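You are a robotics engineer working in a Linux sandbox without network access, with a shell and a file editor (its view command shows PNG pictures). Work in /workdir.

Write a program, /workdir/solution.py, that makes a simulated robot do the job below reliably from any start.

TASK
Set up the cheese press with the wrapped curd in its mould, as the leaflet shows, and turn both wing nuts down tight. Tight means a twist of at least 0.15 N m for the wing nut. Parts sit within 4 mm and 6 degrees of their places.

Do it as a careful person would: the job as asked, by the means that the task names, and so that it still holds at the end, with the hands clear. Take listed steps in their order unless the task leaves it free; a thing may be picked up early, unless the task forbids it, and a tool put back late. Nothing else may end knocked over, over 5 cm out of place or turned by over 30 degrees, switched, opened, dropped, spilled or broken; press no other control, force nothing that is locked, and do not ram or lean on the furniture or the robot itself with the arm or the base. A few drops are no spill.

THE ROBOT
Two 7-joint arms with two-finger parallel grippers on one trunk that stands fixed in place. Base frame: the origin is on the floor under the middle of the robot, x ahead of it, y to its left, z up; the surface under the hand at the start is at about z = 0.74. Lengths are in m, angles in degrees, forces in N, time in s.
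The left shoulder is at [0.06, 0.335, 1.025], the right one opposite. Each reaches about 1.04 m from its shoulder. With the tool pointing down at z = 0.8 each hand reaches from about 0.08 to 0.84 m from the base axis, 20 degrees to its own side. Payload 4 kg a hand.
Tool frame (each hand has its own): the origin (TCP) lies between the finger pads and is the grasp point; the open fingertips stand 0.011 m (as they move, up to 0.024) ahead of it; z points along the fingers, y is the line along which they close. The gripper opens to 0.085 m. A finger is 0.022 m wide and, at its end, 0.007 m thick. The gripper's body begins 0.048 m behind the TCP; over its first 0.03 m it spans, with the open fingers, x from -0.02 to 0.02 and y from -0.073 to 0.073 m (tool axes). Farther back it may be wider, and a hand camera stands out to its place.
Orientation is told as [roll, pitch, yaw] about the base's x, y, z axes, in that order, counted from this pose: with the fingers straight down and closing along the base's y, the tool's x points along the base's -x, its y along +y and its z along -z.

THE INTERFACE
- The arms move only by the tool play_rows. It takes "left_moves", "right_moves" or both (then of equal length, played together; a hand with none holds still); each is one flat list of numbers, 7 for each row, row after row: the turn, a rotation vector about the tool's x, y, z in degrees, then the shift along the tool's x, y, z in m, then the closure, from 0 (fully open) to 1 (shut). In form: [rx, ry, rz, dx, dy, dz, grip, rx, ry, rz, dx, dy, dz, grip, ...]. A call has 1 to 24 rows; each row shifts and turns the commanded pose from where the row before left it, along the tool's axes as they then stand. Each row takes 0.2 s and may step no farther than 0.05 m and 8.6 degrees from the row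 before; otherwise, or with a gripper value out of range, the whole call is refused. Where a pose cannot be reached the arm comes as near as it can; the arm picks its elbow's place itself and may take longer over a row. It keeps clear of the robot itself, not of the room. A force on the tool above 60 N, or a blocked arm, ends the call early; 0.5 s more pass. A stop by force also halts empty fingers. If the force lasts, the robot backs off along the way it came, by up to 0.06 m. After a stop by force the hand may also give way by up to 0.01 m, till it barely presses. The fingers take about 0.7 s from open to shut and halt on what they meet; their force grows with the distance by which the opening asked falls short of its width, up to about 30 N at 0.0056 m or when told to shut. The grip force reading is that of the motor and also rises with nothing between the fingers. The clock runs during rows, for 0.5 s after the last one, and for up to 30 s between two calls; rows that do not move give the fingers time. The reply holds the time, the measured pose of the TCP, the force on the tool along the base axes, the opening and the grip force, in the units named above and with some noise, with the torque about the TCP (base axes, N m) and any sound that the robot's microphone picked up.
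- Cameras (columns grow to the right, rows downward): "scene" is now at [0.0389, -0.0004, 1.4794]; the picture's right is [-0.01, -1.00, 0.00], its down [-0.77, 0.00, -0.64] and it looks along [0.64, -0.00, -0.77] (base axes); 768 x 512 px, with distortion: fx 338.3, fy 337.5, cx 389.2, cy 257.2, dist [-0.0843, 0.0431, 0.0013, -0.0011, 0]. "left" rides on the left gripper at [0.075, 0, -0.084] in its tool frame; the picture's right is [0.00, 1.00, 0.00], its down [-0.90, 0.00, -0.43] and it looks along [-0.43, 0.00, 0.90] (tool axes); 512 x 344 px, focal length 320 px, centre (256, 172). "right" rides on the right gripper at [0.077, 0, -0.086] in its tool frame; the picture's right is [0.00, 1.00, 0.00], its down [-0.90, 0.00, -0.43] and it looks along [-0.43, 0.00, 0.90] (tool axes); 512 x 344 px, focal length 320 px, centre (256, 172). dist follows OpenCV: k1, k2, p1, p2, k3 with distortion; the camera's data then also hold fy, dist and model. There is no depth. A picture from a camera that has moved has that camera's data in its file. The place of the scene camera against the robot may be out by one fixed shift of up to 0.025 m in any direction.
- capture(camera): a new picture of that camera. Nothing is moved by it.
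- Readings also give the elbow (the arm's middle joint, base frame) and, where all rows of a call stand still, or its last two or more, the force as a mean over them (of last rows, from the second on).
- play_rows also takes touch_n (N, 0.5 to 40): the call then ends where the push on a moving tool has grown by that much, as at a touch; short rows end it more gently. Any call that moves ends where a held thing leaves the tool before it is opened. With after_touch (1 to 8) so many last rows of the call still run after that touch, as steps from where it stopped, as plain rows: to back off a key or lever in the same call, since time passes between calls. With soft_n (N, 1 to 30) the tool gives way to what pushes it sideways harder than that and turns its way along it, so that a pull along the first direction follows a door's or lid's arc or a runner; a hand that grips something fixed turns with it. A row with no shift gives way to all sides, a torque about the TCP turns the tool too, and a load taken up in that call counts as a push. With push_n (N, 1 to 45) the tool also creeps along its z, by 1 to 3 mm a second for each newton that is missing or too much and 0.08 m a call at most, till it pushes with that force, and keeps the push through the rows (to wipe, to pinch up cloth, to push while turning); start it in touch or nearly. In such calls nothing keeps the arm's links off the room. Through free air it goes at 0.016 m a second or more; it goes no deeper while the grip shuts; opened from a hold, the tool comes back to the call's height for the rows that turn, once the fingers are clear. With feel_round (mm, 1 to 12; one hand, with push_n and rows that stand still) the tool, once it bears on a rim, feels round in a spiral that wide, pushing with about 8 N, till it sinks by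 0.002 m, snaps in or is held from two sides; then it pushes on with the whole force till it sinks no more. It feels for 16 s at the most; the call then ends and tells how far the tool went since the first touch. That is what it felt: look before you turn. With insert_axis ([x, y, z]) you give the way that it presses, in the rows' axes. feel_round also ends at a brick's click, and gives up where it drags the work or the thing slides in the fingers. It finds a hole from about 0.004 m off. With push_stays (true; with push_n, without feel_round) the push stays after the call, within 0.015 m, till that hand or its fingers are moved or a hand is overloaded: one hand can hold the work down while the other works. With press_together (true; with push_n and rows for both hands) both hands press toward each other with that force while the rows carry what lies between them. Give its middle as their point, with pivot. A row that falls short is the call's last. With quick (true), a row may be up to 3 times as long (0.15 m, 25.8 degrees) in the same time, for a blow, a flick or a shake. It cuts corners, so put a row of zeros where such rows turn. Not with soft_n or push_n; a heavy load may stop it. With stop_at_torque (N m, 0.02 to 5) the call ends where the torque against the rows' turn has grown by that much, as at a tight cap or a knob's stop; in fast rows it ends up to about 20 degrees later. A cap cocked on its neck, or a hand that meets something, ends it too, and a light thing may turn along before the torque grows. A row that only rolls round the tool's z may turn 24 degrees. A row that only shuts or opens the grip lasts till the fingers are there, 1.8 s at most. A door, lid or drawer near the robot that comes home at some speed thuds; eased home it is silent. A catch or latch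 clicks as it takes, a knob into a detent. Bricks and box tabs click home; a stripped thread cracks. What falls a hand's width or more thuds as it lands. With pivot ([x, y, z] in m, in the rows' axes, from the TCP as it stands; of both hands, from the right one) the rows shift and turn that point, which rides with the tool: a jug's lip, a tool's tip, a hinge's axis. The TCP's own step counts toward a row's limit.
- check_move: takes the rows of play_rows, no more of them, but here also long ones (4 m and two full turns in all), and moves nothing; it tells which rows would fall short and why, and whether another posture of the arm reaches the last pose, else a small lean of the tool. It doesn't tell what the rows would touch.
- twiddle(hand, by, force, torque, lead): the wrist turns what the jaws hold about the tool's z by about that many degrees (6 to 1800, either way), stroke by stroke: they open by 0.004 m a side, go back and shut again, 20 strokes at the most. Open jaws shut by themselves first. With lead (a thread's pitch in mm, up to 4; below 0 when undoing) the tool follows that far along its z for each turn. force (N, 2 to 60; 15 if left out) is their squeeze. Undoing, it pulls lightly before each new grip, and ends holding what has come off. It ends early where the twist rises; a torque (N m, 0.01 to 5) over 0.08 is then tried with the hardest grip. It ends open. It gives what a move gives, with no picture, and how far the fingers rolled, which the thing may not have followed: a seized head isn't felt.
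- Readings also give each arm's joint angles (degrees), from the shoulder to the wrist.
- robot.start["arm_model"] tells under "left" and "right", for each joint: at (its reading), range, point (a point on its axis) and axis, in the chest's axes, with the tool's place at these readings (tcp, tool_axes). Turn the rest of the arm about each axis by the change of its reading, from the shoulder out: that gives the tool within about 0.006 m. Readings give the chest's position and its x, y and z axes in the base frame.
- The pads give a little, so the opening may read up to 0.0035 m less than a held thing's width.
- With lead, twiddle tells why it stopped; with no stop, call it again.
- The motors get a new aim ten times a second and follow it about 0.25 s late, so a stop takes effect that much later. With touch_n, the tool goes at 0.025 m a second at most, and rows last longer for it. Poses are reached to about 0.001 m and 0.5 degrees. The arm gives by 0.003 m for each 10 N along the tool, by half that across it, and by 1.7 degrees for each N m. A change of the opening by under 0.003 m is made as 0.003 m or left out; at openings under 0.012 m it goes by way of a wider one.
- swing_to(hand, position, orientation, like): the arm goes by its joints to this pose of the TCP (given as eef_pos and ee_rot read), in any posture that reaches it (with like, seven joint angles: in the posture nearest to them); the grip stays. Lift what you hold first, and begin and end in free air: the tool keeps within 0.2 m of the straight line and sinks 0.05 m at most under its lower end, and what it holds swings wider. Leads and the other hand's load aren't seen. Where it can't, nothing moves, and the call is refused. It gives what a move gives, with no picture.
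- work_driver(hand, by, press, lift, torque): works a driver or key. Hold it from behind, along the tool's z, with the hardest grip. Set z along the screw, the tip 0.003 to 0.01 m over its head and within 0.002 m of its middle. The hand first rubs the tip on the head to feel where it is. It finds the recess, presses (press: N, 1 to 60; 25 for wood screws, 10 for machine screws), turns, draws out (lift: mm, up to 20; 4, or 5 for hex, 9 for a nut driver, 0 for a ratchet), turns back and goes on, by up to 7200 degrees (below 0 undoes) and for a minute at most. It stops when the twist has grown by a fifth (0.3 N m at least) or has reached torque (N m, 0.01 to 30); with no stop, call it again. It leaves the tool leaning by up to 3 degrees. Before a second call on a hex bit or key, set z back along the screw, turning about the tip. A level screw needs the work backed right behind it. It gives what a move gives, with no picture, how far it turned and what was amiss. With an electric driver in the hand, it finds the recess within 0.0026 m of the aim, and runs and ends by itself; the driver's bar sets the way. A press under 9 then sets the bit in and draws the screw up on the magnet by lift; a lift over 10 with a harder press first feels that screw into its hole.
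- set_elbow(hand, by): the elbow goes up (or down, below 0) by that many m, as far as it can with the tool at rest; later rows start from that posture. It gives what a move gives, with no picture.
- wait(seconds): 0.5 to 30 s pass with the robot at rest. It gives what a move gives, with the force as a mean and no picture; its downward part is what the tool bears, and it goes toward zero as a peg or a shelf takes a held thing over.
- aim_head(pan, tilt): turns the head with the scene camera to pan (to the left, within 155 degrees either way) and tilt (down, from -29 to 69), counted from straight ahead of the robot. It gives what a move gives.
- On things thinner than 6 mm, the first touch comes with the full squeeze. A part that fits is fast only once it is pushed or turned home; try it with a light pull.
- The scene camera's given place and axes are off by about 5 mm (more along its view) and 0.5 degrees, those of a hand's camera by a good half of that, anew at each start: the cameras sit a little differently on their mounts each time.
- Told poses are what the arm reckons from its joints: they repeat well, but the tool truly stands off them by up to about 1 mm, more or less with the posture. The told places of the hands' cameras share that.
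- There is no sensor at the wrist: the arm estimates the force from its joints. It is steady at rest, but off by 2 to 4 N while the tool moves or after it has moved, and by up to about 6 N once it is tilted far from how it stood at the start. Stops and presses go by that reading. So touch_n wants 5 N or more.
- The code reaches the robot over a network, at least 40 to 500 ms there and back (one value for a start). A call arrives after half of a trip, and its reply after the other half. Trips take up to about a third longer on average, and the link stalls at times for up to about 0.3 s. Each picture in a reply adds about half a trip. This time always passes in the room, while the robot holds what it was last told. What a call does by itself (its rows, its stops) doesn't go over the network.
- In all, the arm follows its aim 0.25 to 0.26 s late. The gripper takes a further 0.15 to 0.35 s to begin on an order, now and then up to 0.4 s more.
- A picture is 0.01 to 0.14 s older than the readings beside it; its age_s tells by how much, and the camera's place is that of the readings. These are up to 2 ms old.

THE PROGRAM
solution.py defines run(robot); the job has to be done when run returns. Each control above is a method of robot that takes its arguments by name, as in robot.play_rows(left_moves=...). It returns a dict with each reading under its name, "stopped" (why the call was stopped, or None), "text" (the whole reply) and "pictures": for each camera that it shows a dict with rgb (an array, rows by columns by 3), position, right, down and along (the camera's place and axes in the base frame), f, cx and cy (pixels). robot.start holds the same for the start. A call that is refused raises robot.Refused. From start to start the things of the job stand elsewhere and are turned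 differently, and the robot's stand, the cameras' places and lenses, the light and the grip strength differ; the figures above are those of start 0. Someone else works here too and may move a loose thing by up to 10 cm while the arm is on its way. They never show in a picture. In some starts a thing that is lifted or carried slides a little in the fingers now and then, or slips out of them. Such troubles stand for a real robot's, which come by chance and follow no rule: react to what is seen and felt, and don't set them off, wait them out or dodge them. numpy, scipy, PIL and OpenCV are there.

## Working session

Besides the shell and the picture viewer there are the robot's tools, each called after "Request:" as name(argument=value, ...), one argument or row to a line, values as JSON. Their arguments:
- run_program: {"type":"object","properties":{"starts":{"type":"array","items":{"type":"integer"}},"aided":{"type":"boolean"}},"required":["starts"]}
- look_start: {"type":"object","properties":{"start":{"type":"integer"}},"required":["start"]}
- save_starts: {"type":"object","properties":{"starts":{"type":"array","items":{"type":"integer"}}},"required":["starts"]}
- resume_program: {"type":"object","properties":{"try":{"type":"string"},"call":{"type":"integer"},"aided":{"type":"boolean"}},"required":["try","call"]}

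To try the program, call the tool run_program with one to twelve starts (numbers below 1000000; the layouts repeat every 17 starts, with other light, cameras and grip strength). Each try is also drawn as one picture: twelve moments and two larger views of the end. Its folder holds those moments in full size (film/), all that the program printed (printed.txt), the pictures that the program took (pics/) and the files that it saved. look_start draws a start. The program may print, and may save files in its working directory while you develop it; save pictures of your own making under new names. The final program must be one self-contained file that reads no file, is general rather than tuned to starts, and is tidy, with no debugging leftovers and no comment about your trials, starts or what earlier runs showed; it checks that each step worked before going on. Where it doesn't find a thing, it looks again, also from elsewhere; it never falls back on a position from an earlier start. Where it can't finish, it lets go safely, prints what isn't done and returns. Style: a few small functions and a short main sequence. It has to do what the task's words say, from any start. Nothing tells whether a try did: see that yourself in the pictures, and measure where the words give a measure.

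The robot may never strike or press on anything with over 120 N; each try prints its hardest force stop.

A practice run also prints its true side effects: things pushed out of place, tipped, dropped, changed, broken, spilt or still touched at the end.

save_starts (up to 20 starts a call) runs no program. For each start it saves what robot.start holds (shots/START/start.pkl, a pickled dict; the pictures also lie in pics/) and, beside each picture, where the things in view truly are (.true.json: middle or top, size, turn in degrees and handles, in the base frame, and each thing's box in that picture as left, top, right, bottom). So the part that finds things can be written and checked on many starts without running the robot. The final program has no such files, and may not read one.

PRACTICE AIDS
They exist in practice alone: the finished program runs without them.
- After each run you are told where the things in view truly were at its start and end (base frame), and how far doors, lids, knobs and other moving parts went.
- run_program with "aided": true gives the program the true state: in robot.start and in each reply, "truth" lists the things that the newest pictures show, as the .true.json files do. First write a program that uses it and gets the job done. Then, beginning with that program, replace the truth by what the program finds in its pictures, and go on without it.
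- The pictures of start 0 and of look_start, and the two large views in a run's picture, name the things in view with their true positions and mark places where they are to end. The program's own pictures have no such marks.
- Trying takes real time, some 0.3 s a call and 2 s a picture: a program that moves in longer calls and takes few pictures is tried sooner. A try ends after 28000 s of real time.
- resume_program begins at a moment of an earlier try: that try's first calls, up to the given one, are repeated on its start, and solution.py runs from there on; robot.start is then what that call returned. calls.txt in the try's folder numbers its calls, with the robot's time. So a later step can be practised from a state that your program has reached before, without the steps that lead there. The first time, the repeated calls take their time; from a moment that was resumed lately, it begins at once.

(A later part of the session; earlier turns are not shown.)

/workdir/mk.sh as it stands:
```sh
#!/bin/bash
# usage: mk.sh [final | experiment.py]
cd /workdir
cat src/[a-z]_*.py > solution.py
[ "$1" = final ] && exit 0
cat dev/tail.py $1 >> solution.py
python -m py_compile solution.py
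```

```bash
cd /workdir && cat src/h_job.py; cat dev/tail.py; ls runs | grep 028
```

```text
# ---------------------------------------------------------------- handling

def pick(bench, part, grip, tool):
    """Takes a part, after a last look that it is still there, and lifts it clear."""
    arm = bench.arm
    arm.jaw(grip.wide)
    hover = raised(tool, part.points()[:, 2].max() + fingertip(grip.wide) + 0.018)
    bench.travel(hover)
    twin, others = part.at(part.T), [body for body in bench.scene if body is not part]
    if fit([twin], [arm.look()], freedom((3, 3, 0), 0), others) < part.seen or length(twin.centre - part.centre) > 3 * MM:
        raise Trouble(f'the {part.kind} is no longer where it was')
    arm.go(hover, within=0.7 * MM)
    arm.lower(moved(tool, -6 * MM * grip.low * Z))
    if arm.T[2, 3] > tool[2, 3] + 4 * MM:
        raise Trouble(f'the fingers met something on the way to the {part.kind}')
    if not arm.clasp(grip):
        raise Trouble(f'the fingers missed the {part.kind}')
    arm.load, arm.hold = part, inverse(arm.T) @ part.T
    if arm.play(arm.route(arm.T, moved(arm.T, 0.015 * Z), 4 * MM)):
        raise Trouble(f'the {part.kind} did not come up')
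    bench.check_hold(arm.look())


def release(arm):
    arm.load = None
    arm.jaw(arm.grip.loose)


def put_down(bench, ends):
    """Carries the load to the easiest of the ends and sets it down."""
    arm, load = bench.arm, bench.arm.load
    _, tool = cheapest(ends(inverse(arm.hold)), lambda T: effort(bench, T, (arm.grip.loose, arm.grip.width), load))
    if tool is None:
        raise Trouble(f'there is no place for the {load.kind}')
    bench.travel(moved(tool, 0.02 * Z))
    set_down(bench, tool)


def set_down(bench, tool):
    """Lowers the load till it rests, which it should about that tool pose, and lets go."""
    arm = bench.arm
    arm.lower(moved(tool, -0.008 * Z), touch=9 if arm.load is bench.base else 6)
    release(arm)


def insert(bench, part, tool):
    """Centres the load over its place by sight, lowers it in and lets go; where it meets a rim, it tries round about."""
    arm = bench.arm
    _, low, entry = MM * np.array(HEIGHTS[part.kind])

    def aim(height):
        return spun_like(bench.seat(part, height), part.T, 180 if part.kind == 'bar' else 1) @ inverse(arm.hold)

    bench.travel(moved(tool, (entry - low + 0.014) * Z))
    for attempt in range(12):
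        aside = 0.6 * MM * np.sqrt(attempt) * turn(137.5 * attempt * Z)[:3, 0]
        for _ in range(2):
            view = arm.look()
            bench.check_hold(view)
            bench.follow_press(view)
            arm.go(moved(aim(entry + 0.006), aside), within=0.35 * MM)
        if arm.lower(moved(arm.T, (low - 0.002 - bench.height(part)) * Z)) < (6 + attempt / 3) * MM:
            return release(arm)
        arm.go(raised(arm.T, aim(entry + 0.008)[2, 3]))
    raise Trouble(f'the {part.kind} does not go into its place')


def shove(bench, part):
    """Pushes a part that cannot be gripped where it lies a little way towards more room."""
    arm, (start, end) = bench.arm, plan_shove(bench, part)
    arm.jaw(0)
    bench.travel(raised(start, part.points()[:, 2].max() + fingertip(0) + 0.015))
    if arm.lower(start) < 4 * MM:
        arm.play(arm.route(arm.T, moved(arm.T, end[:3, 3] - start[:3, 3]), 3 * MM), touch_n=8)


def let_go(bench):
    """Leaves what the hand still holds on a free spot, and takes the hand out of the way."""
    arm = bench.arm
    if arm.load and arm.holds():
        try:
            put_down(bench, (near_robot if arm.load is bench.base else on_board)(bench, arm.load))
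        except Trouble:
            set_down(bench, arm.load.resting(arm.load.T, TABLE_Z) @ inverse(arm.hold))
    elif arm.grip and arm.opening < arm.grip.loose:
        release(arm)
    bench.park()


# ---------------------------------------------------------------- the wing nuts

PITCH, WIDE_OF_WINGS = 1.25 * MM, 52 * MM


def straddle(bench, nut):
    """Measures a nut on its rod and sets the open fingers beside its wings; returns how far it is from the bar."""
    arm = bench.arm
    arm.jaw(WIDE_OF_WINGS)
    above = hand_down(bench.seat(nut, 0.21)[:3, 3], 0)
    bench.travel(above @ turn(-arm.wound(above) * Z))
    view = arm.look()
    nut.T = bench.seat(nut, bench.height(nut))
    bench.follow_press(view)
    trials = [(nut.T @ turn(yaw * Z), freedom((0, 0, 2), (0, 0, 8)), 0) for yaw in range(0, 180, 20)]
    if best_fit(nut, view, trials, bench.scene) < nut.seen:
        raise Trouble('a nut is not on its rod')
    tool = spun_like(hand_down(bench.seat(nut, 170.5 * MM)[:3, 3], heading(nut.T[:, 0])), arm.T, 180)
    arm.go(raised(tool, arm.T[2, 3]), within=0.5 * MM)
    if arm.lower(tool) > 3 * MM:
        raise Trouble('the fingers met something on the way to a nut')
    return bench.height(nut) - HEIGHTS['nut'][0] * MM


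def take_hub(arm):
    """Shuts the fingers on the corners of a nut's hub.

    Returns the width under which the nut has resisted so hard that the fingers have slipped on to the flats."""
    if not arm.clasp(GRIPS['nut'][0]):
        raise Trouble('the fingers missed a nut')
    return arm.width - 0.7 * MM


def stroke(arm, nut, angle):
    """Turns the nut between the fingers clockwise by up to that angle; returns how far the hand turned."""
    if arm.wound() > 80:
        arm.jaw(WIDE_OF_WINGS)
        arm.twist(-180, PITCH)
        arm.jaw(0)
    before = arm.T
    arm.twist(min(angle, 105 - arm.wound()), PITCH, stop_at_torque=0.45)
    if not arm.holds():
        raise Trouble('the fingers lost a nut')
    turned = turn_of(inverse(before) @ arm.T)[2]
    nut.T = moved(nut.T, -PITCH * turned / 360 * Z, -turned * Z)
    return turned


def run_down(bench, attempt, nut):
    """Spins a nut down till it is just short of the bar."""
    bench.use(-1 if bench.base.T[1, 3] > 0 else 1)
    arm = bench.arm
    for _ in range(4):
        angle = 360 * (straddle(bench, nut) - 0.8 * MM) / PITCH
        if angle < 270:
            return
        flats = take_hub(arm)
        while angle > 30 and arm.width > flats:
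            angle -= max(stroke(arm, nut, min(angle, 92)), 10)
    raise Trouble('a nut does not run down its rod')


def tighten(bench, attempt, nut):
    """Turns a nut in small steps till it has resisted hard for eight of them or takes the whole press along."""
    bench.use(-1 if bench.base.T[1, 3] > 0 else 1)
    arm, base = bench.arm, bench.base
    bearing = heading(base.T[:, 0])
    straddle(bench, nut)
    flats, hard_steps = take_hub(arm), 0
    about_rod = np.r_[np.radians(np.cross(Z, base.centre - nut.centre)), Z]

    def tight(drag):
        return hard_steps == 8 or wrap(bearing - heading(base.T[:, 0])) > drag

    for _ in range(90):
        hard_steps += arm.width < flats
        stroke(arm, nut, 10 if hard_steps else 16)
        bench.follow_press(arm.look(), np.c_[3 * about_rod, freedom((1, 1, 0), 0)])
        if tight(drag=2.5):
            break
    arm.jaw(WIDE_OF_WINGS)
    bench.check_press()
    if not tight(drag=1.5):
        raise Trouble('a nut is not tight')
    bench.tight.append(nut)


# ---------------------------------------------------------------- the job

def seated(bench, part):
    low, high, _ = MM * np.array(HEIGHTS[part.kind])
    x, y, z = apply(inverse(bench.base.T), part.T[:3, 3])
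    top = high if part.kind == 'nut' else low
    return np.hypot(x - part.offset, y) < 4 * MM and low - 3 * MM < z < top + 3 * MM and tilt(part.T) < 6


def side_of(bench, part, attempt):
    return 1 if part.T[1, 3] + bench.chance.normal(0, 0.04 * attempt) > 0 else -1


def look_round(bench, attempt):
    for bench.arm in bench.arms.values():
        if bench.arm.awkward():
            bench.arm.unfold()
        bench.park()
    bench.survey()


def place_base(bench, attempt):
    """Sets the base down before the board, and once more if it swung aside in the fingers."""
    base = bench.base
    bench.press = []
    bench.use(side_of(bench, base, attempt))
    bench.locate(base)
    ends = near_robot(bench, base)
    way = plan(bench, base, GRIPS['base'], ends)
    if not way:
        raise Trouble('the base cannot be reached')
    pick(bench, base, *way[:2])
    put_down(bench, ends)
    base.T = base.resting(upright(base.T), TABLE_Z)
    bench.press, meant = [base], base.points()
    bench.check_press()
    if attempt < 3 and length(base.points() - meant).max() > 0.05:
        raise Trouble('the base came down askew')


def put_on(bench, attempt, part):
    """Brings a part to its place; one that cannot be taken for that is first stood up on a free spot."""
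    bench.use(side_of(bench, part, attempt))
    for _ in range(6):
        bench.locate(part)
        if seated(bench, part):
            break
        if way := plan(bench, part, GRIPS[part.kind][:1], on_press(bench, part)):
            pick(bench, part, *way[:2])
            insert(bench, part, way[2])
            if part.kind == 'curd':
                part.T = bench.seat(part, HEIGHTS['curd'][0] * MM)
            break
        ends = on_board(bench, part)
        if way := plan(bench, part, GRIPS[part.kind], ends):
            pick(bench, part, *way[:2])
            put_down(bench, ends)
        else:
            shove(bench, part)
    if refine(part, bench.check_press(), bench.scene) < part.seen or not seated(bench, part):
        raise Trouble(f'the {part.kind} is not in its place')
    bench.press.append(part)


def persist(bench, step, *what):
    """Does a step; after a mishap it frees the hand, looks over the table afresh and tries again."""
    for attempt in range(8):
        try:
            if attempt:
                let_go(bench)
                bench.survey()
            return step(bench, attempt, *what)
        except bench.mishaps as mishap:
            print(f'Mishap: {mishap}')
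    raise Trouble('a step failed again and again')


def report(bench):
    missing = [f'the {part.kind} is not in its place' for part in bench.parts[1:]
               if part not in bench.press or part.kind not in ('curd', 'follower') and not seated(bench, part)]
    missing += ['a nut is not tight' for nut in bench.nuts if nut not in bench.tight]
    print('Not done: ' + '; '.join(missing) if missing else 'The press is set up and both nuts are tight.')


def run(robot):
    bench = Bench(robot)
    with contextlib.suppress(*bench.mishaps):
        persist(bench, look_round)
        persist(bench, place_base)
        for part in bench.parts[1:]:
            persist(bench, put_on, part)
        for step, nut in itertools.product((run_down, tighten), bench.nuts):
            persist(bench, step, nut)
    with contextlib.suppress(*bench.mishaps):
        let_go(bench)
    report(bench)


# ---- dev wrapper
import pickle, time, traceback, builtins, os
np.set_printoptions(precision=4, suppress=True, linewidth=200)
class Dev:
    elbow = None; top = 0; calls = 0; clock = 0; truth = []; pics = []; bench = None; t0 = time.time(); states = {}; last = None; cpu = 0
def log(*a):
    with open('log.txt', 'a') as f: builtins.print(f'[{Dev.calls} {Dev.clock:.0f}s p{len(Dev.pics)}]', *a, file=f)
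def print(*a):
    log('PRINT', *a); builtins.print(f'[{Dev.calls}]', *(str(x)[:150] for x in a))
class Spy:
    def __init__(s, robot): s._r = robot; s.start = robot.start; s.Refused = robot.Refused
    def __getattr__(s, name):
        def call(**kw):
            Dev.calls += 1
            r = getattr(s._r, name)(**kw); Dev.clock = r.get('clock', Dev.clock); Dev.last = r
            if name == 'wait': Dev.last_wait = r
            if name == 'set_elbow': log('ELBOW', kw['hand'], Dev.elbow, '->', r['left_elbow'], 'wall', round(Dev.bench.arms[1].wall, 3), r['left_joint angles'], r['left_eef_pos'])
            if 'left_elbow' in r: Dev.elbow = r['left_elbow']; Dev.top = max(Dev.top, Dev.elbow[1])
            if name == 'capture': Dev.truth = r.get('truth', [])
            if name == 'check_move' and 'fall short' in r['text']: log('SHORT', r['text'][:300])
            odd = [l for l in r['text'].split('\n') if l and not any(k in l for k in ('_eef', '_ee_', '_contact', '_torque:', '_gripper', '_joint', '_elbow', 'chest', 'head pan', 'clock', 'allow', 'mean force', 'every row', 'picture'))]
            if odd and name not in ('capture', 'check_move'): log('   ', name, ' | '.join(odd).replace('the force on the tool changed by as much as was asked', 'touch').split('; the commanded')[0][:300])
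            return r
        return call
def vs(part):
    ts = [t for t in Dev.truth if t['name'].split()[-1] == part.kind]
    s = f'{part.kind} {part.T[:3, 3]} tilt {tilt(part.T):.1f} yaw {heading(part.T[:2, 0]):.1f}'
    if ts:
        t = min(ts, key=lambda t: length(part.centre - t['centre']))
        s += f" ERR {np.round(1000 * (part.centre - t['centre']), 1)} foot {1000 * (part.points()[:, 2].min() - t['foot_top_z'][0]):.1f} true tilt {t['tilt']} yaw {t['yaw']}"
    return s
def hook(owner, name, after):
    f = owner[name] if isinstance(owner, dict) else getattr(owner, name)
    def g(*a, **k):
        t = time.process_time(); r = f(*a, **k); after(r, time.process_time() - t, *a, **k); return r
    g.__name__ = name
    owner.__setitem__(name, g) if isinstance(owner, dict) else setattr(owner, name, g)
G = globals()
def state():
    b = Dev.bench
    return dict(poses=[p.T for p in b.scene], press=[b.parts.index(p) for p in b.press], side=b.arm.side, offsets=[p.offset for p in b.parts],
                lens={s: a.lens for s, a in b.arms.items()}, mount={s: a.mount for s, a in b.arms.items()}, wall=b.arms[1].wall, opening={s: a.opening for s, a in b.arms.items()}, wood={s: a.wood for s, a in b.arms.items()}, clock=Dev.clock, calls=Dev.calls)
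def on_look(v, dt, arm):
    Dev.pics.append(dict(arm=arm.name, T=arm.T, width=arm.width, told=v.told, f=v.f, truth=Dev.truth, state=state(), load=arm.load and Dev.bench.parts.index(arm.load)))
hook(Arm, 'look', on_look)
hook(Bench, '__init__', lambda r, dt, b, robot: setattr(Dev, 'bench', b))
hook(G, 'search', lambda r, dt, part, *a, **k: log(f'search {r:.2f} n{len(a[3])} {dt:.0f}s', vs(part)))
def on_fit(r, dt, bodies, views, motions, scene=(), arms=()):
    if motions.shape[1] == 2 and motions[5].any() or len(bodies) == 1 and bodies[0] is Dev.bench.arm.load: return
    if arms or (bodies and Dev.bench.press and bodies[0] is Dev.bench.base and len(bodies) == len(Dev.bench.press)) or len(views) == 1:
        log(f'  fit {r:.2f} n{len(bodies)} v{len(views)}', vs(bodies[0]) if bodies else '', *(f'lens {a.name} {np.round(a.lens[:3, 3] * 1000, 1)} {np.round(turn_of(a.lens), 2)}' for a in arms))
hook(G, 'fit', on_fit)
def on_press_check(views, dt, b):
    for p in b.press[1:]: log(f'  press {match([(v, p) for v in views], b.scene):.2f} rel {np.round(1000 * apply(inverse(b.base.T), p.T[:3, 3]), 1)}', vs(p))
hook(Bench, 'check_press', on_press_check)
hook(G, 'seated', lambda r, dt, b, p: log('seated', r, np.round(1000 * apply(inverse(b.base.T), p.T[:3, 3]), 1), vs(p)) if length(p.T[:2, 3] - b.base.T[:2, 3]) < 0.1 else None)
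def on_plan(way, dt, b, part, grips, ends):
    log(f'plan {part.kind} {dt:.0f}s', b.arm.name, *(() if not way else (f'grip {GRIPS[part.kind].index(way[0])}', *(f'| {T[:3, 3]} lean {lean(T):.0f} q {np.round(b.arm.posture(T)[0])}' for T in way[1:]))))
hook(G, 'plan', on_plan)
def force(arm): return np.array(Dev.last.get(arm.name + '_contact_force', []))
hook(Arm, 'lower', lambda r, dt, arm, T, **k: log(f'lower ends {1000 * r:.1f} above; z {arm.T[2, 3]:.4f} F {force(arm)} q {np.round(arm.joints)}'))
hook(Arm, 'jaw', lambda r, dt, arm, o: log(f'jaw {o:.4f} width {arm.width:.4f} gf {Dev.last.get(arm.name + "_gripper_force")}') if o < 0.084 else None)
hook(Bench, 'check_hold', lambda r, dt, b, v: log(f'  hold {match([(v, b.arm.load)], b.scene):.2f}', vs(b.arm.load), np.round(1000 * b.arm.hold[:3, 3], 1), np.round(turn_of(b.arm.hold), 1), 'w', b.arm.width, 'gf', b.arm.squeeze))
def tr(kind, near=None):
    ts = [t for t in Dev.truth if t['name'].split()[-1] == kind]
    return min(ts, key=lambda t: length(near - t['centre']) if near is not None else 0) if ts else dict(yaw=np.nan, centre=[np.nan] * 3, tilt=np.nan)
hook(G, 'straddle', lambda r, dt, b, nut: log(f'straddle gap {1000 * r:.2f} wound {b.arm.wound():.0f}', vs(nut), 'base', tr('base')['centre'], tr('base')['yaw'], 'bar tilt', tr('bar')['tilt']))
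hook(G, 'stroke', lambda r, dt, arm, nut, a: log(f'stroke {r:.0f}/{a:.0f} wound {arm.wound():.0f} w {arm.width} T {arm.T[:3, 3]} F {force(arm)} Tz {Dev.last[arm.name + "_torque"][2]} q3 {arm.joints[2]} true nut {tr("nut", nut.centre)["yaw"]} base {tr("base")["yaw"]}'))
hook(Arm, 'unfold', lambda r, dt, arm: log('UNFOLD', arm.name, arm.joints))
hook(G, 'put_down', lambda r, dt, b, e: log('put_down', b.arm.T[:3, 3], f'lean {lean(b.arm.T):.0f}'))
hook(G, 'report', lambda r, dt, b: log('FINAL', *(f"{p.kind} {np.round(1000 * apply(inverse(b.base.T), p.T[:3, 3]), 1)}" for p in b.press[1:])))
hook(G, 'plan_shove', lambda r, dt, b, p: log('SHOVE', r[0][:3, 3], r[1][:3, 3]))
_persist = persist
def persist(bench, step, *what):
    Dev.states[Dev.calls] = state(); log('=====', step.__name__, *(getattr(w, 'kind', w) for w in what), 'real', round(time.time() - Dev.t0), 'cpu', round(time.process_time()))
    pickle.dump(dict(pics=Dev.pics, states=Dev.states, start={k: v for k, v in bench.arm.robot.start.items() if k != 'pictures'}), open('dev.pkl', 'wb'))
    return _persist(bench, step, *what)
def restore(robot, path, calls):
    D = pickle.load(open(path, 'rb')); S = D['states'][calls]
    robot.start = {**D['start'], **robot.start, 'pictures': {n: dict(position=[0, 0, 0]) for n in ('left', 'right')}}; Dev.calls = calls
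    b = Bench(robot)
    for p, T in zip(b.scene, S['poses']): p.T = T
    for p, o in zip(b.parts, S['offsets']): p.offset = o
    for s, a in b.arms.items(): a.lens, a.opening, a.wood = S['lens'][s], S['opening'][s], S['wood'][s]
    for s, a in b.arms.items(): a.mount = S['mount'][s]
    b.press, b.arm, b.arms[1].wall = [b.parts[i] for i in S['press']], b.arms[S['side']], S['wall']
    return b
_run = run
def run(robot):
    spy = Spy(robot)
    try: G.get('experiment', _run)(spy)
    except Exception:
        log(traceback.format_exc()); builtins.print(traceback.format_exc()[-600:])
    log('END elbow', Dev.top, 'real', round(time.time() - Dev.t0), 'cpu', round(time.process_time()))
    pickle.dump(dict(pics=Dev.pics, states=Dev.states, start={k: v for k, v in spy.start.items() if k != 'pictures'}), open('dev.pkl', 'wb'))
028_start100
```

```bash
cd /workdir && ./mk.sh && cp -r src src_029
```

```text
(no output)
```

Request:
run_program(
  starts=[101,102,103,104,105,106,107,108,109,110,111,112],
  aided=true,
)

```text
start 101: the program ran to its end; ended at 2467 s after 1936 calls; force stops 0; side effects: none; picture: runs/029_start101/film.png
truly, at the start (base frame, m): cheese press base middle [0.685, 0.01, 0.831], turned -90.0 degrees; drip dish middle [0.704, 0.287, 0.758], turned 5.0 degrees; cheese mould middle [0.805, -0.204, 0.778], turned 80.0 degrees; wrapped curd middle [0.678, -0.242, 0.769], turned -76.0 degrees; wooden follower middle [0.597, 0.3, 0.769], turned -177.0 degrees; push block middle [0.55, 0.19, 0.766], turned 22.0 degrees; pressing bar middle [0.57, 0.01, 0.768], turned -90.0 degrees; wing nut middle [0.627, -0.177, 0.758], turned 102.0 degrees; wing nut middle [0.755, -0.275, 0.758], turned -37.0 degrees; cheese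 press parts board middle [0.655, 0.01, 0.749], turned -90.0 degrees; teal t-shirt middle [0.658, -0.539, 0.775], its own corners (two of the hem, then the upper outer ends) [[0.683, -0.599, 0.741], [0.636, -0.549, 0.741], [0.669, -0.433, 0.741], [0.698, -0.515, 0.741]], the middle of its top edge [0.68, -0.523, 0.817], 17% lying open
truly, at the end (base frame, m): cheese press base middle [0.409, 0.034, 0.822], turned -90.0 degrees; drip dish middle [0.41, 0.033, 0.775], turned 66.0 degrees; cheese mould middle [0.411, 0.033, 0.803], turned 80.0 degrees; wooden follower middle [0.41, 0.034, 0.836], turned -12.0 degrees; push block middle [0.41, 0.033, 0.847], turned -5.0 degrees; pressing bar middle [0.41, 0.035, 0.873], turned -90.0 degrees; wing nut middle [0.409, 0.112, 0.894], turned -89.0 degrees; wing nut middle [0.409, -0.044, 0.893], turned -47.0 degrees; teal t-shirt middle [0.658, -0.539, 0.775], its own corners (two of the hem, then the upper outer ends) [[0.683, -0.599, 0.741], [0.636, -0.549, 0.741], [0.669, -0.433, 0.741], [0.698, -0.515, 0.741]], the middle of its top edge [0.68, -0.523, 0.817], 17% lying open
[334] Mishap: stopped in row 11 (right hand): the held thing left the tool; the commanded pose is now the measured one
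[667] Mishap: stopped in row 1 (left hand): the held thing left the tool; the commanded pose is now the measured one
[1016] Mishap: stopped in row 6 (right hand): the held thing left the tool; the commanded pose is now the measured one
[1140] Mishap: stopped in row 4 (left hand): the held thing left the tool; the commanded pose is now the measured one
[1936] The press is set up and both nuts are tight.

start 102: the program ran to its end; ended at 2123 s after 1572 calls; force stops 0; side effects: none; picture: runs/029_start102/film.png
truly, at the start (base frame, m): cheese press base middle [0.632, -0.018, 0.831], turned -87.0 degrees; drip dish middle [0.63, 0.207, 0.758], turned -87.0 degrees; cheese mould middle [0.662, -0.192, 0.782], turned -87.0 degrees; wrapped curd middle [0.495, -0.312, 0.769], turned -176.0 degrees; wooden follower middle [0.468, 0.231, 0.769], turned -164.0 degrees; push block middle [0.473, 0.105, 0.766], turned -175.0 degrees; pressing bar middle [0.518, -0.025, 0.768], turned -87.0 degrees; wing nut middle [0.494, -0.175, 0.758], turned 42.0 degrees; wing nut middle [0.637, -0.291, 0.758], turned -81.0 degrees; cheese press parts board middle [0.603, -0.02, 0.749], turned -87.0 degrees; teal t-shirt middle [0.608, -0.589, 0.775], its own corners (two of the hem, then the upper outer ends) [[0.633, -0.649, 0.741], [0.586, -0.599, 0.741], [0.619, -0.483, 0.741], [0.648, -0.565, 0.741]], the middle of its top edge [0.63, -0.573, 0.817], 17% lying open
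truly, at the end (base frame, m): cheese press base middle [0.334, 0.026, 0.822], turned 90.0 degrees; drip dish middle [0.335, 0.025, 0.775], turned 124.0 degrees; cheese mould middle [0.335, 0.025, 0.803], turned 34.0 degrees; wooden follower middle [0.335, 0.026, 0.836], turned -104.0 degrees; push block middle [0.336, 0.025, 0.847], turned -85.0 degrees; pressing bar middle [0.333, 0.027, 0.873], turned -90.0 degrees; wing nut middle [0.335, -0.052, 0.894], turned -13.0 degrees; wing nut middle [0.334, 0.104, 0.893], turned 160.0 degrees; teal t-shirt middle [0.608, -0.589, 0.775], its own corners (two of the hem, then the upper outer ends) [[0.633, -0.649, 0.741], [0.586, -0.599, 0.741], [0.619, -0.483, 0.741], [0.648, -0.565, 0.741]], the middle of its top edge [0.63, -0.573, 0.817], 17% lying open
[395] Mishap: the curd is not in its place
[540] Mishap: the fingers missed the curd
[1572] The press is set up and both nuts are tight.

start 103: the program ran to its end; ended at 1904 s after 1451 calls; force stops 0; side effects: none; picture: runs/029_start103/film.png
truly, at the start (base frame, m): cheese press base middle [0.645, 0.103, 0.831], turned -89.0 degrees; drip dish middle [0.707, 0.36, 0.758], turned 73.0 degrees; cheese mould middle [0.661, -0.08, 0.782], turned 62.0 degrees; wrapped curd middle [0.719, -0.182, 0.769], turned -88.0 degrees; wooden follower middle [0.517, 0.371, 0.769], turned 6.0 degrees; push block middle [0.495, 0.275, 0.766], turned -171.0 degrees; pressing bar middle [0.53, 0.101, 0.768], turned -89.0 degrees; wing nut middle [0.433, -0.168, 0.749], turned 176.0 degrees; wing nut middle [0.53, -0.18, 0.758], turned 48.0 degrees; cheese press parts board middle [0.615, 0.102, 0.749], turned -89.0 degrees; teal t-shirt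 middle [0.609, -0.489, 0.775], its own corners (two of the hem, then the upper outer ends) [[0.633, -0.549, 0.741], [0.586, -0.499, 0.741], [0.619, -0.383, 0.741], [0.648, -0.465, 0.741]], the middle of its top edge [0.63, -0.473, 0.817], 17% lying open
truly, at the end (base frame, m): cheese press base middle [0.355, 0.037, 0.822], turned -91.0 degrees; drip dish middle [0.356, 0.037, 0.775], turned -91.0 degrees; cheese mould middle [0.356, 0.037, 0.803], turned -119.0 degrees; wooden follower middle [0.357, 0.038, 0.836], turned 126.0 degrees; push block middle [0.357, 0.038, 0.847], turned 124.0 degrees; pressing bar middle [0.355, 0.037, 0.873], turned -91.0 degrees; wing nut middle [0.354, -0.041, 0.893], turned 11.0 degrees; wing nut middle [0.356, 0.115, 0.894], turned -68.0 degrees; teal t-shirt middle [0.609, -0.489, 0.775], its own corners (two of the hem, then the upper outer ends) [[0.633, -0.549, 0.741], [0.586, -0.499, 0.741], [0.619, -0.383, 0.741], [0.648, -0.465, 0.741]], the middle of its top edge [0.63, -0.473, 0.817], 17% lying open; cheese press parts board middle [0.615, 0.102, 0.749], turned -89.0 degrees
[108] Mishap: stopped in row 2 (left hand): the held thing left the tool; the commanded pose is now the measured one
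[781] Mishap: stopped in row 4 (right hand): the held thing left the tool; the commanded pose is now the measured one
[1451] The press is set up and both nuts are tight.

start 104: the program ran to its end; ended at 1716 s after 1243 calls; force stops 0; side effects: none; picture: runs/029_start104/film.png
truly, at the start (base frame, m): cheese press base middle [0.7, -0.001, 0.831], turned 96.0 degrees; drip dish middle [0.691, 0.235, 0.758], turned -35.0 degrees; cheese mould middle [0.712, -0.192, 0.782], turned 142.0 degrees; wrapped curd middle [0.654, -0.277, 0.769], turned -110.0 degrees; wooden follower middle [0.545, 0.323, 0.766], turned 73.0 degrees; push block middle [0.536, 0.155, 0.766], turned -16.0 degrees; pressing bar middle [0.525, 0.001, 0.768], turned -93.0 degrees; wing nut middle [0.423, -0.046, 0.749], turned 107.0 degrees; wing nut middle [0.496, -0.279, 0.758], turned 92.0 degrees; teal t-shirt middle [0.608, -0.539, 0.775], its own corners (two of the hem, then the upper outer ends) [[0.633, -0.599, 0.741], [0.586, -0.549, 0.741], [0.619, -0.433, 0.741], [0.648, -0.515, 0.741]], the middle of its top edge [0.63, -0.523, 0.817], 17% lying open; cheese press parts board middle [0.61, -0.003, 0.749], turned -93.0 degrees
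truly, at the end (base frame, m): cheese press base middle [0.355, 0.149, 0.822], turned 88.0 degrees; drip dish middle [0.356, 0.149, 0.775], turned -143.0 degrees; cheese mould middle [0.356, 0.149, 0.803], turned 124.0 degrees; wooden follower middle [0.356, 0.149, 0.836], turned 72.0 degrees; push block middle [0.356, 0.149, 0.847], turned -138.0 degrees; pressing bar middle [0.356, 0.149, 0.873], turned -93.0 degrees; wing nut middle [0.352, 0.071, 0.893], turned 49.0 degrees; wing nut middle [0.359, 0.227, 0.894], turned -29.0 degrees; teal t-shirt middle [0.608, -0.539, 0.775], its own corners (two of the hem, then the upper outer ends) [[0.633, -0.599, 0.741], [0.586, -0.549, 0.741], [0.619, -0.433, 0.741], [0.648, -0.515, 0.741]], the middle of its top edge [0.63, -0.523, 0.817], 17% lying open
[1243] The press is set up and both nuts are tight.

start 105: the program ran to its end; ended at 1782 s after 1337 calls; force stops 0; side effects: none; picture: runs/029_start105/film.png
truly, at the start (base frame, m): cheese press base middle [0.63, 0.004, 0.831], turned -90.0 degrees; drip dish middle [0.702, 0.243, 0.758], turned 104.0 degrees; cheese mould middle [0.698, -0.174, 0.782], turned -170.0 degrees; wrapped curd middle [0.671, -0.301, 0.769], turned 43.0 degrees; wooden follower middle [0.504, 0.324, 0.766], turned 69.0 degrees; push block middle [0.492, 0.158, 0.766], turned -14.0 degrees; pressing bar middle [0.515, 0.004, 0.768], turned -90.0 degrees; wing nut middle [0.452, -0.103, 0.751], turned 74.0 degrees; wing nut middle [0.562, -0.27, 0.758], turned -80.0 degrees; cheese press parts board middle [0.6, 0.004, 0.749], turned -90.0 degrees; teal t-shirt middle [0.609, -0.539, 0.775], its own corners (two of the hem, then the upper outer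 ends) [[0.633, -0.599, 0.741], [0.586, -0.548, 0.741], [0.62, -0.433, 0.741], [0.648, -0.514, 0.741]], the middle of its top edge [0.63, -0.523, 0.817], 17% lying open
truly, at the end (base frame, m): cheese press base middle [0.315, 0.024, 0.822], turned 98.0 degrees; drip dish middle [0.315, 0.024, 0.775], turned 156.0 degrees; cheese mould middle [0.315, 0.024, 0.803], turned 18.0 degrees; wooden follower middle [0.315, 0.024, 0.836], turned 3.0 degrees; push block middle [0.314, 0.024, 0.847], turned -127.0 degrees; pressing bar middle [0.315, 0.023, 0.873], turned -82.0 degrees; wing nut middle [0.305, 0.101, 0.893], turned -69.0 degrees; wing nut middle [0.325, -0.054, 0.894], turned 7.0 degrees; teal t-shirt middle [0.609, -0.539, 0.775], its own corners (two of the hem, then the upper outer ends) [[0.633, -0.599, 0.741], [0.586, -0.548, 0.741], [0.62, -0.433, 0.741], [0.648, -0.514, 0.741]], the middle of its top edge [0.63, -0.523, 0.817], 17% lying open
[332] Mishap: the curd did not come up
[1337] The press is set up and both nuts are tight.

start 106: the program ran to its end; ended at 2012 s after 1305 calls; force stops 0; side effects: none; picture: runs/029_start106/film.png
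truly, at the start (base frame, m): cheese press base middle [0.687, -0.097, 0.831], turned -88.0 degrees; drip dish middle [0.661, 0.198, 0.758], turned 54.0 degrees; cheese mould middle [0.724, -0.285, 0.782], turned -165.0 degrees; wrapped curd middle [0.544, -0.393, 0.769], turned -2.0 degrees; wooden follower middle [0.534, 0.144, 0.769], turned 169.0 degrees; push block middle [0.533, 0.057, 0.766], turned 63.0 degrees; pressing bar middle [0.572, -0.1, 0.768], turned -88.0 degrees; wing nut middle [0.478, -0.162, 0.749], turned 175.0 degrees; wing nut middle [0.755, -0.377, 0.758], turned -70.0 degrees; cheese press parts board middle [0.657, -0.097, 0.749], turned -88.0 degrees
truly, at the end (base frame, m): cheese press base middle [0.392, 0.035, 0.822], turned -88.0 degrees; drip dish middle [0.392, 0.035, 0.775], turned 28.0 degrees; cheese mould middle [0.391, 0.035, 0.803], turned -104.0 degrees; wooden follower middle [0.392, 0.036, 0.836], turned 128.0 degrees; push block middle [0.392, 0.035, 0.847], turned 5.0 degrees; pressing bar middle [0.393, 0.034, 0.873], turned -89.0 degrees; wing nut middle [0.39, 0.113, 0.894], turned 126.0 degrees; wing nut middle [0.395, -0.043, 0.893], turned -133.0 degrees; teal t-shirt middle [0.658, -0.639, 0.775], its own corners (two of the hem, then the upper outer ends) [[0.683, -0.699, 0.741], [0.636, -0.649, 0.741], [0.669, -0.533, 0.741], [0.698, -0.615, 0.741]], the middle of its top edge [0.68, -0.623, 0.817], 17% lying open; cheese press parts board middle [0.657, -0.097, 0.749], turned -88.0 degrees
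[1305] The press is set up and both nuts are tight.

start 107: the program ran to its end; ended at 2609 s after 1723 calls; force stops 0; side effects: none; picture: runs/029_start107/film.png
truly, at the start (base frame, m): cheese press base middle [0.634, -0.074, 0.831], turned -91.0 degrees; drip dish middle [0.704, 0.194, 0.758], turned -22.0 degrees; cheese mould middle [0.693, -0.287, 0.782], turned 161.0 degrees; wrapped curd middle [0.596, -0.272, 0.769], turned -106.0 degrees; wooden follower middle [0.527, 0.173, 0.769], turned -71.0 degrees; push block middle [0.485, 0.075, 0.766], turned 25.0 degrees; pressing bar middle [0.519, -0.073, 0.768], turned -91.0 degrees; wing nut middle [0.486, -0.234, 0.758], turned 39.0 degrees; wing nut middle [0.463, -0.324, 0.749], turned 116.0 degrees; cheese press parts board middle [0.604, -0.074, 0.749], turned -91.0 degrees; teal t-shirt middle [0.608, -0.639, 0.775], its own corners (two of the hem, then the upper outer ends) [[0.633, -0.699, 0.741], [0.586, -0.649, 0.741], [0.619, -0.533, 0.741], [0.648, -0.615, 0.741]], the middle of its top edge [0.63, -0.623, 0.817], 17% lying open; cheese press leaflet middle [0.898, -0.126, 0.873], turned -99.0 degrees
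truly, at the end (base frame, m): cheese press base middle [0.351, 0.028, 0.822], turned -95.0 degrees; drip dish middle [0.351, 0.028, 0.775], turned 166.0 degrees; cheese mould middle [0.351, 0.028, 0.803], turned 41.0 degrees; wooden follower middle [0.352, 0.027, 0.836], turned 31.0 degrees; push block middle [0.352, 0.028, 0.847], turned 5.0 degrees; pressing bar middle [0.351, 0.028, 0.873], turned -95.0 degrees; wing nut middle [0.344, -0.05, 0.893], turned 101.0 degrees; wing nut middle [0.357, 0.105, 0.894], turned -173.0 degrees; teal t-shirt middle [0.608, -0.639, 0.775], its own corners (two of the hem, then the upper outer ends) [[0.633, -0.699, 0.741], [0.586, -0.649, 0.741], [0.619, -0.533, 0.741], [0.648, -0.615, 0.741]], the middle of its top edge [0.63, -0.623, 0.817], 17% lying open; cheese press parts board middle [0.604, -0.074, 0.749], turned -90.0 degrees
[476] Mishap: the follower did not come up
[893] Mishap: stopped in row 3 (right hand): the held thing left the tool; the commanded pose is now the measured one
[1038] Mishap: stopped in row 5 (right hand): the held thing left the tool; the commanded pose is now the measured one
[1723] The press is set up and both nuts are tight.

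start 108: the program ran to its end; ended at 1985 s after 1494 calls; force stops 0; side effects: none; picture: runs/029_start108/film.png
truly, at the start (base frame, m): cheese press base middle [0.628, 0.028, 0.831], turned -90.0 degrees; drip dish middle [0.664, 0.292, 0.758], turned -72.0 degrees; cheese mould middle [0.727, -0.188, 0.782], turned -166.0 degrees; wrapped curd middle [0.631, -0.251, 0.769], turned -4.0 degrees; wooden follower middle [0.486, 0.312, 0.769], turned 163.0 degrees; push block middle [0.477, 0.211, 0.766], turned 139.0 degrees; pressing bar middle [0.513, 0.027, 0.768], turned -90.0 degrees; wing nut middle [0.56, -0.131, 0.758], turned 22.0 degrees; wing nut middle [0.553, -0.266, 0.758], turned -121.0 degrees; cheese press parts board middle [0.598, 0.027, 0.749], turned -90.0 degrees; teal t-shirt middle [0.608, -0.539, 0.775], its own corners (two of the hem, then the upper outer ends) [[0.633, -0.599, 0.741], [0.586, -0.549, 0.741], [0.619, -0.433, 0.741], [0.648, -0.515, 0.741]], the middle of its top edge [0.63, -0.523, 0.817], 17% lying open
truly, at the end (base frame, m): cheese press base middle [0.332, 0.024, 0.822], turned 94.0 degrees; drip dish middle [0.331, 0.024, 0.775], turned -112.0 degrees; cheese mould middle [0.331, 0.023, 0.803], turned 17.0 degrees; wooden follower middle [0.331, 0.024, 0.836], turned -11.0 degrees; push block middle [0.331, 0.025, 0.847], turned 142.0 degrees; pressing bar middle [0.331, 0.024, 0.873], turned -86.0 degrees; wing nut middle [0.338, -0.054, 0.894], turned -6.0 degrees; wing nut middle [0.326, 0.102, 0.893], turned -11.0 degrees; teal t-shirt middle [0.608, -0.539, 0.775], its own corners (two of the hem, then the upper outer ends) [[0.633, -0.599, 0.741], [0.586, -0.549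, 0.741], [0.619, -0.433, 0.741], [0.648, -0.515, 0.741]], the middle of its top edge [0.63, -0.523, 0.817], 17% lying open
[156] Mishap: the dish is no longer where it was
[551] Mishap: the follower did not come up
[1494] The press is set up and both nuts are tight.

start 109: the program ran to its end; ended at 1904 s after 1521 calls; force stops 0; side effects: none; picture: runs/029_start109/film.png
truly, at the start (base frame, m): cheese press base middle [0.656, -0.022, 0.83], turned 172.0 degrees; drip dish middle [0.65, 0.233, 0.758], turned -94.0 degrees; cheese mould middle [0.662, 0.099, 0.782], turned 98.0 degrees; wrapped curd middle [0.653, -0.294, 0.769], turned -27.0 degrees; wooden follower middle [0.543, 0.275, 0.769], turned -94.0 degrees; push block middle [0.472, 0.275, 0.763], turned 104.0 degrees; pressing bar middle [0.509, 0.017, 0.768], turned -94.0 degrees; wing nut middle [0.47, -0.116, 0.758], turned -81.0 degrees; wing nut middle [0.494, -0.289, 0.758], turned -120.0 degrees; cheese press parts board middle [0.594, 0.011, 0.749], turned -94.0 degrees
truly, at the end (base frame, m): cheese press base middle [0.316, 0.03, 0.822], turned 85.0 degrees; drip dish middle [0.316, 0.03, 0.775], turned 143.0 degrees; cheese mould middle [0.317, 0.03, 0.803], turned 126.0 degrees; wooden follower middle [0.316, 0.03, 0.836], turned -69.0 degrees; push block middle [0.316, 0.03, 0.847], turned -20.0 degrees; pressing bar middle [0.316, 0.029, 0.873], turned -96.0 degrees; wing nut middle [0.323, 0.108, 0.894], turned 78.0 degrees; wing nut middle [0.309, -0.048, 0.893], turned 53.0 degrees; teal t-shirt middle [0.608, -0.539, 0.775], its own corners (two of the hem, then the upper outer ends) [[0.633, -0.599, 0.741], [0.586, -0.549, 0.741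], [0.619, -0.433, 0.741], [0.648, -0.515, 0.741]], the middle of its top edge [0.63, -0.523, 0.817], 17% lying open
[591] Mishap: stopped in row 6 (left hand): the held thing left the tool; the commanded pose is now the measured one
[728] Mishap: stopped in row 4 (left hand): the held thing left the tool; the commanded pose is now the measured one
[1521] The press is set up and both nuts are tight.

start 110: the program ran to its end; ended at 2018 s after 1514 calls; force stops 0; side effects: none; picture: runs/029_start110/film.png
truly, at the start (base frame, m): cheese press base middle [0.652, 0.063, 0.831], turned 83.0 degrees; drip dish middle [0.636, 0.278, 0.758], turned -168.0 degrees; cheese mould middle [0.735, -0.164, 0.782], turned -72.0 degrees; wrapped curd middle [0.492, -0.243, 0.769], turned -179.0 degrees; wooden follower middle [0.48, 0.313, 0.769], turned -155.0 degrees; push block middle [0.506, 0.221, 0.766], turned -26.0 degrees; pressing bar middle [0.512, 0.007, 0.768], turned -86.0 degrees; wing nut middle [0.463, -0.086, 0.75], turned -58.0 degrees; wing nut middle [0.731, -0.267, 0.758], turned -145.0 degrees; cheese press parts board middle [0.597, 0.014, 0.749], turned -86.0 degrees
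truly, at the end (base frame, m): cheese press base middle [0.319, 0.071, 0.822], turned -76.0 degrees; drip dish middle [0.32, 0.072, 0.775], turned -169.0 degrees; cheese mould middle [0.321, 0.073, 0.803], turned -56.0 degrees; wooden follower middle [0.32, 0.072, 0.836], turned 70.0 degrees; push block middle [0.32, 0.072, 0.847], turned -136.0 degrees; pressing bar middle [0.319, 0.072, 0.873], turned -77.0 degrees; wing nut middle [0.338, -0.004, 0.895], turned 166.0 degrees; wing nut middle [0.301, 0.147, 0.892], turned -119.0 degrees; teal t-shirt middle [0.608, -0.539, 0.775], its own corners (two of the hem, then the upper outer ends) [[0.633, -0.599, 0.741], [0.586, -0.549, 0.741], [0.619, -0.433, 0.741], [0.648, -0.515, 0.741]], the middle of its top edge [0.63, -0.523, 0.817], 17% lying open
[910] Mishap: stopped in row 1 (right hand): the held thing left the tool; the commanded pose is now the measured one
[1514] The press is set up and both nuts are tight.

start 111: the program ran to its end; ended at 2285 s after 1818 calls; force stops 0; side effects: none; picture: runs/029_start111/film.png
truly, at the start (base frame, m): cheese press base middle [0.635, -0.04, 0.831], turned -90.0 degrees; drip dish middle [0.65, 0.245, 0.758], turned 127.0 degrees; cheese mould middle [0.653, -0.202, 0.782], turned -176.0 degrees; wrapped curd middle [0.677, -0.344, 0.769], turned -25.0 degrees; wooden follower middle [0.529, 0.12, 0.769], turned 169.0 degrees; push block middle [0.466, 0.257, 0.764], turned -6.0 degrees; pressing bar middle [0.52, -0.04, 0.768], turned -90.0 degrees; wing nut middle [0.456, -0.072, 0.749], turned 174.0 degrees; wing nut middle [0.583, -0.248, 0.758], turned 169.0 degrees; cheese press parts board middle [0.605, -0.04, 0.749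], turned -90.0 degrees
truly, at the end (base frame, m): cheese press base middle [0.332, 0.036, 0.822], turned -90.0 degrees; drip dish middle [0.333, 0.036, 0.775], turned 127.0 degrees; cheese mould middle [0.332, 0.039, 0.804], turned -132.0 degrees; wooden follower middle [0.332, 0.041, 0.836], turned 137.0 degrees; push block middle [0.332, 0.042, 0.847], turned 17.0 degrees; pressing bar middle [0.332, 0.035, 0.873], turned -91.0 degrees; wing nut middle [0.332, 0.114, 0.894], turned 121.0 degrees; wing nut middle [0.331, -0.042, 0.893], turned -75.0 degrees; teal t-shirt middle [0.608, -0.589, 0.775], its own corners (two of the hem, then the upper outer ends) [[0.633, -0.649, 0.741], [0.586, -0.599, 0.741], [0.619, -0.483, 0.741], [0.648, -0.565, 0.741]], the middle of its top edge [0.63, -0.573, 0.817], 17% lying open
[464] Mishap: stopped in row 4 (left hand): the held thing left the tool; the commanded pose is now the measured one
[859] Mishap: stopped in row 6 (right hand): the held thing left the tool; the commanded pose is now the measured one
[1152] Mishap: stopped in row 12 (right hand): the held thing left the tool; the commanded pose is now the measured one
[1818] Not done: the block is not in its place

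start 112: the program ran to its end; ended at 2114 s after 1282 calls; force stops 0; side effects: none; picture: runs/029_start112/film.png
truly, at the start (base frame, m): cheese press base middle [0.633, 0.022, 0.831], turned 88.0 degrees; drip dish middle [0.674, 0.232, 0.758], turned 14.0 degrees; cheese mould middle [0.747, -0.18, 0.78], turned 160.0 degrees; wrapped curd middle [0.586, -0.201, 0.769], turned -134.0 degrees; wooden follower middle [0.518, 0.274, 0.769], turned -118.0 degrees; push block middle [0.509, 0.152, 0.766], turned 5.0 degrees; pressing bar middle [0.521, 0.006, 0.768], turned -91.0 degrees; wing nut middle [0.453, -0.074, 0.749], turned 35.0 degrees; wing nut middle [0.481, -0.281, 0.758], turned 122.0 degrees; cheese press parts board middle [0.606, 0.006, 0.749], turned -91.0 degrees; teal t-shirt middle [0.608, -0.539, 0.775], its own corners (two of the hem, then the upper outer ends) [[0.633, -0.599, 0.741], [0.586, -0.549, 0.741], [0.619, -0.433, 0.741], [0.648, -0.515, 0.741]], the middle of its top edge [0.63, -0.523, 0.817], 17% lying open
truly, at the end (base frame, m): cheese press base middle [0.329, 0.088, 0.822], turned -89.0 degrees; drip dish middle [0.329, 0.088, 0.775], turned -75.0 degrees; cheese mould middle [0.328, 0.088, 0.803], turned -3.0 degrees; wooden follower middle [0.327, 0.089, 0.836], turned 122.0 degrees; push block middle [0.328, 0.089, 0.847], turned -40.0 degrees; pressing bar middle [0.329, 0.089, 0.873], turned -90.0 degrees; wing nut middle [0.328, 0.167, 0.893], turned -54.0 degrees; wing nut middle [0.33, 0.01, 0.894], turned 49.0 degrees; teal t-shirt middle [0.608, -0.539, 0.775], its own corners (two of the hem, then the upper outer ends) [[0.633, -0.599, 0.741], [0.586, -0.549, 0.741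], [0.619, -0.433, 0.741], [0.648, -0.515, 0.741]], the middle of its top edge [0.63, -0.523, 0.817], 17% lying open
[1282] The press is set up and both nuts are tight.
```

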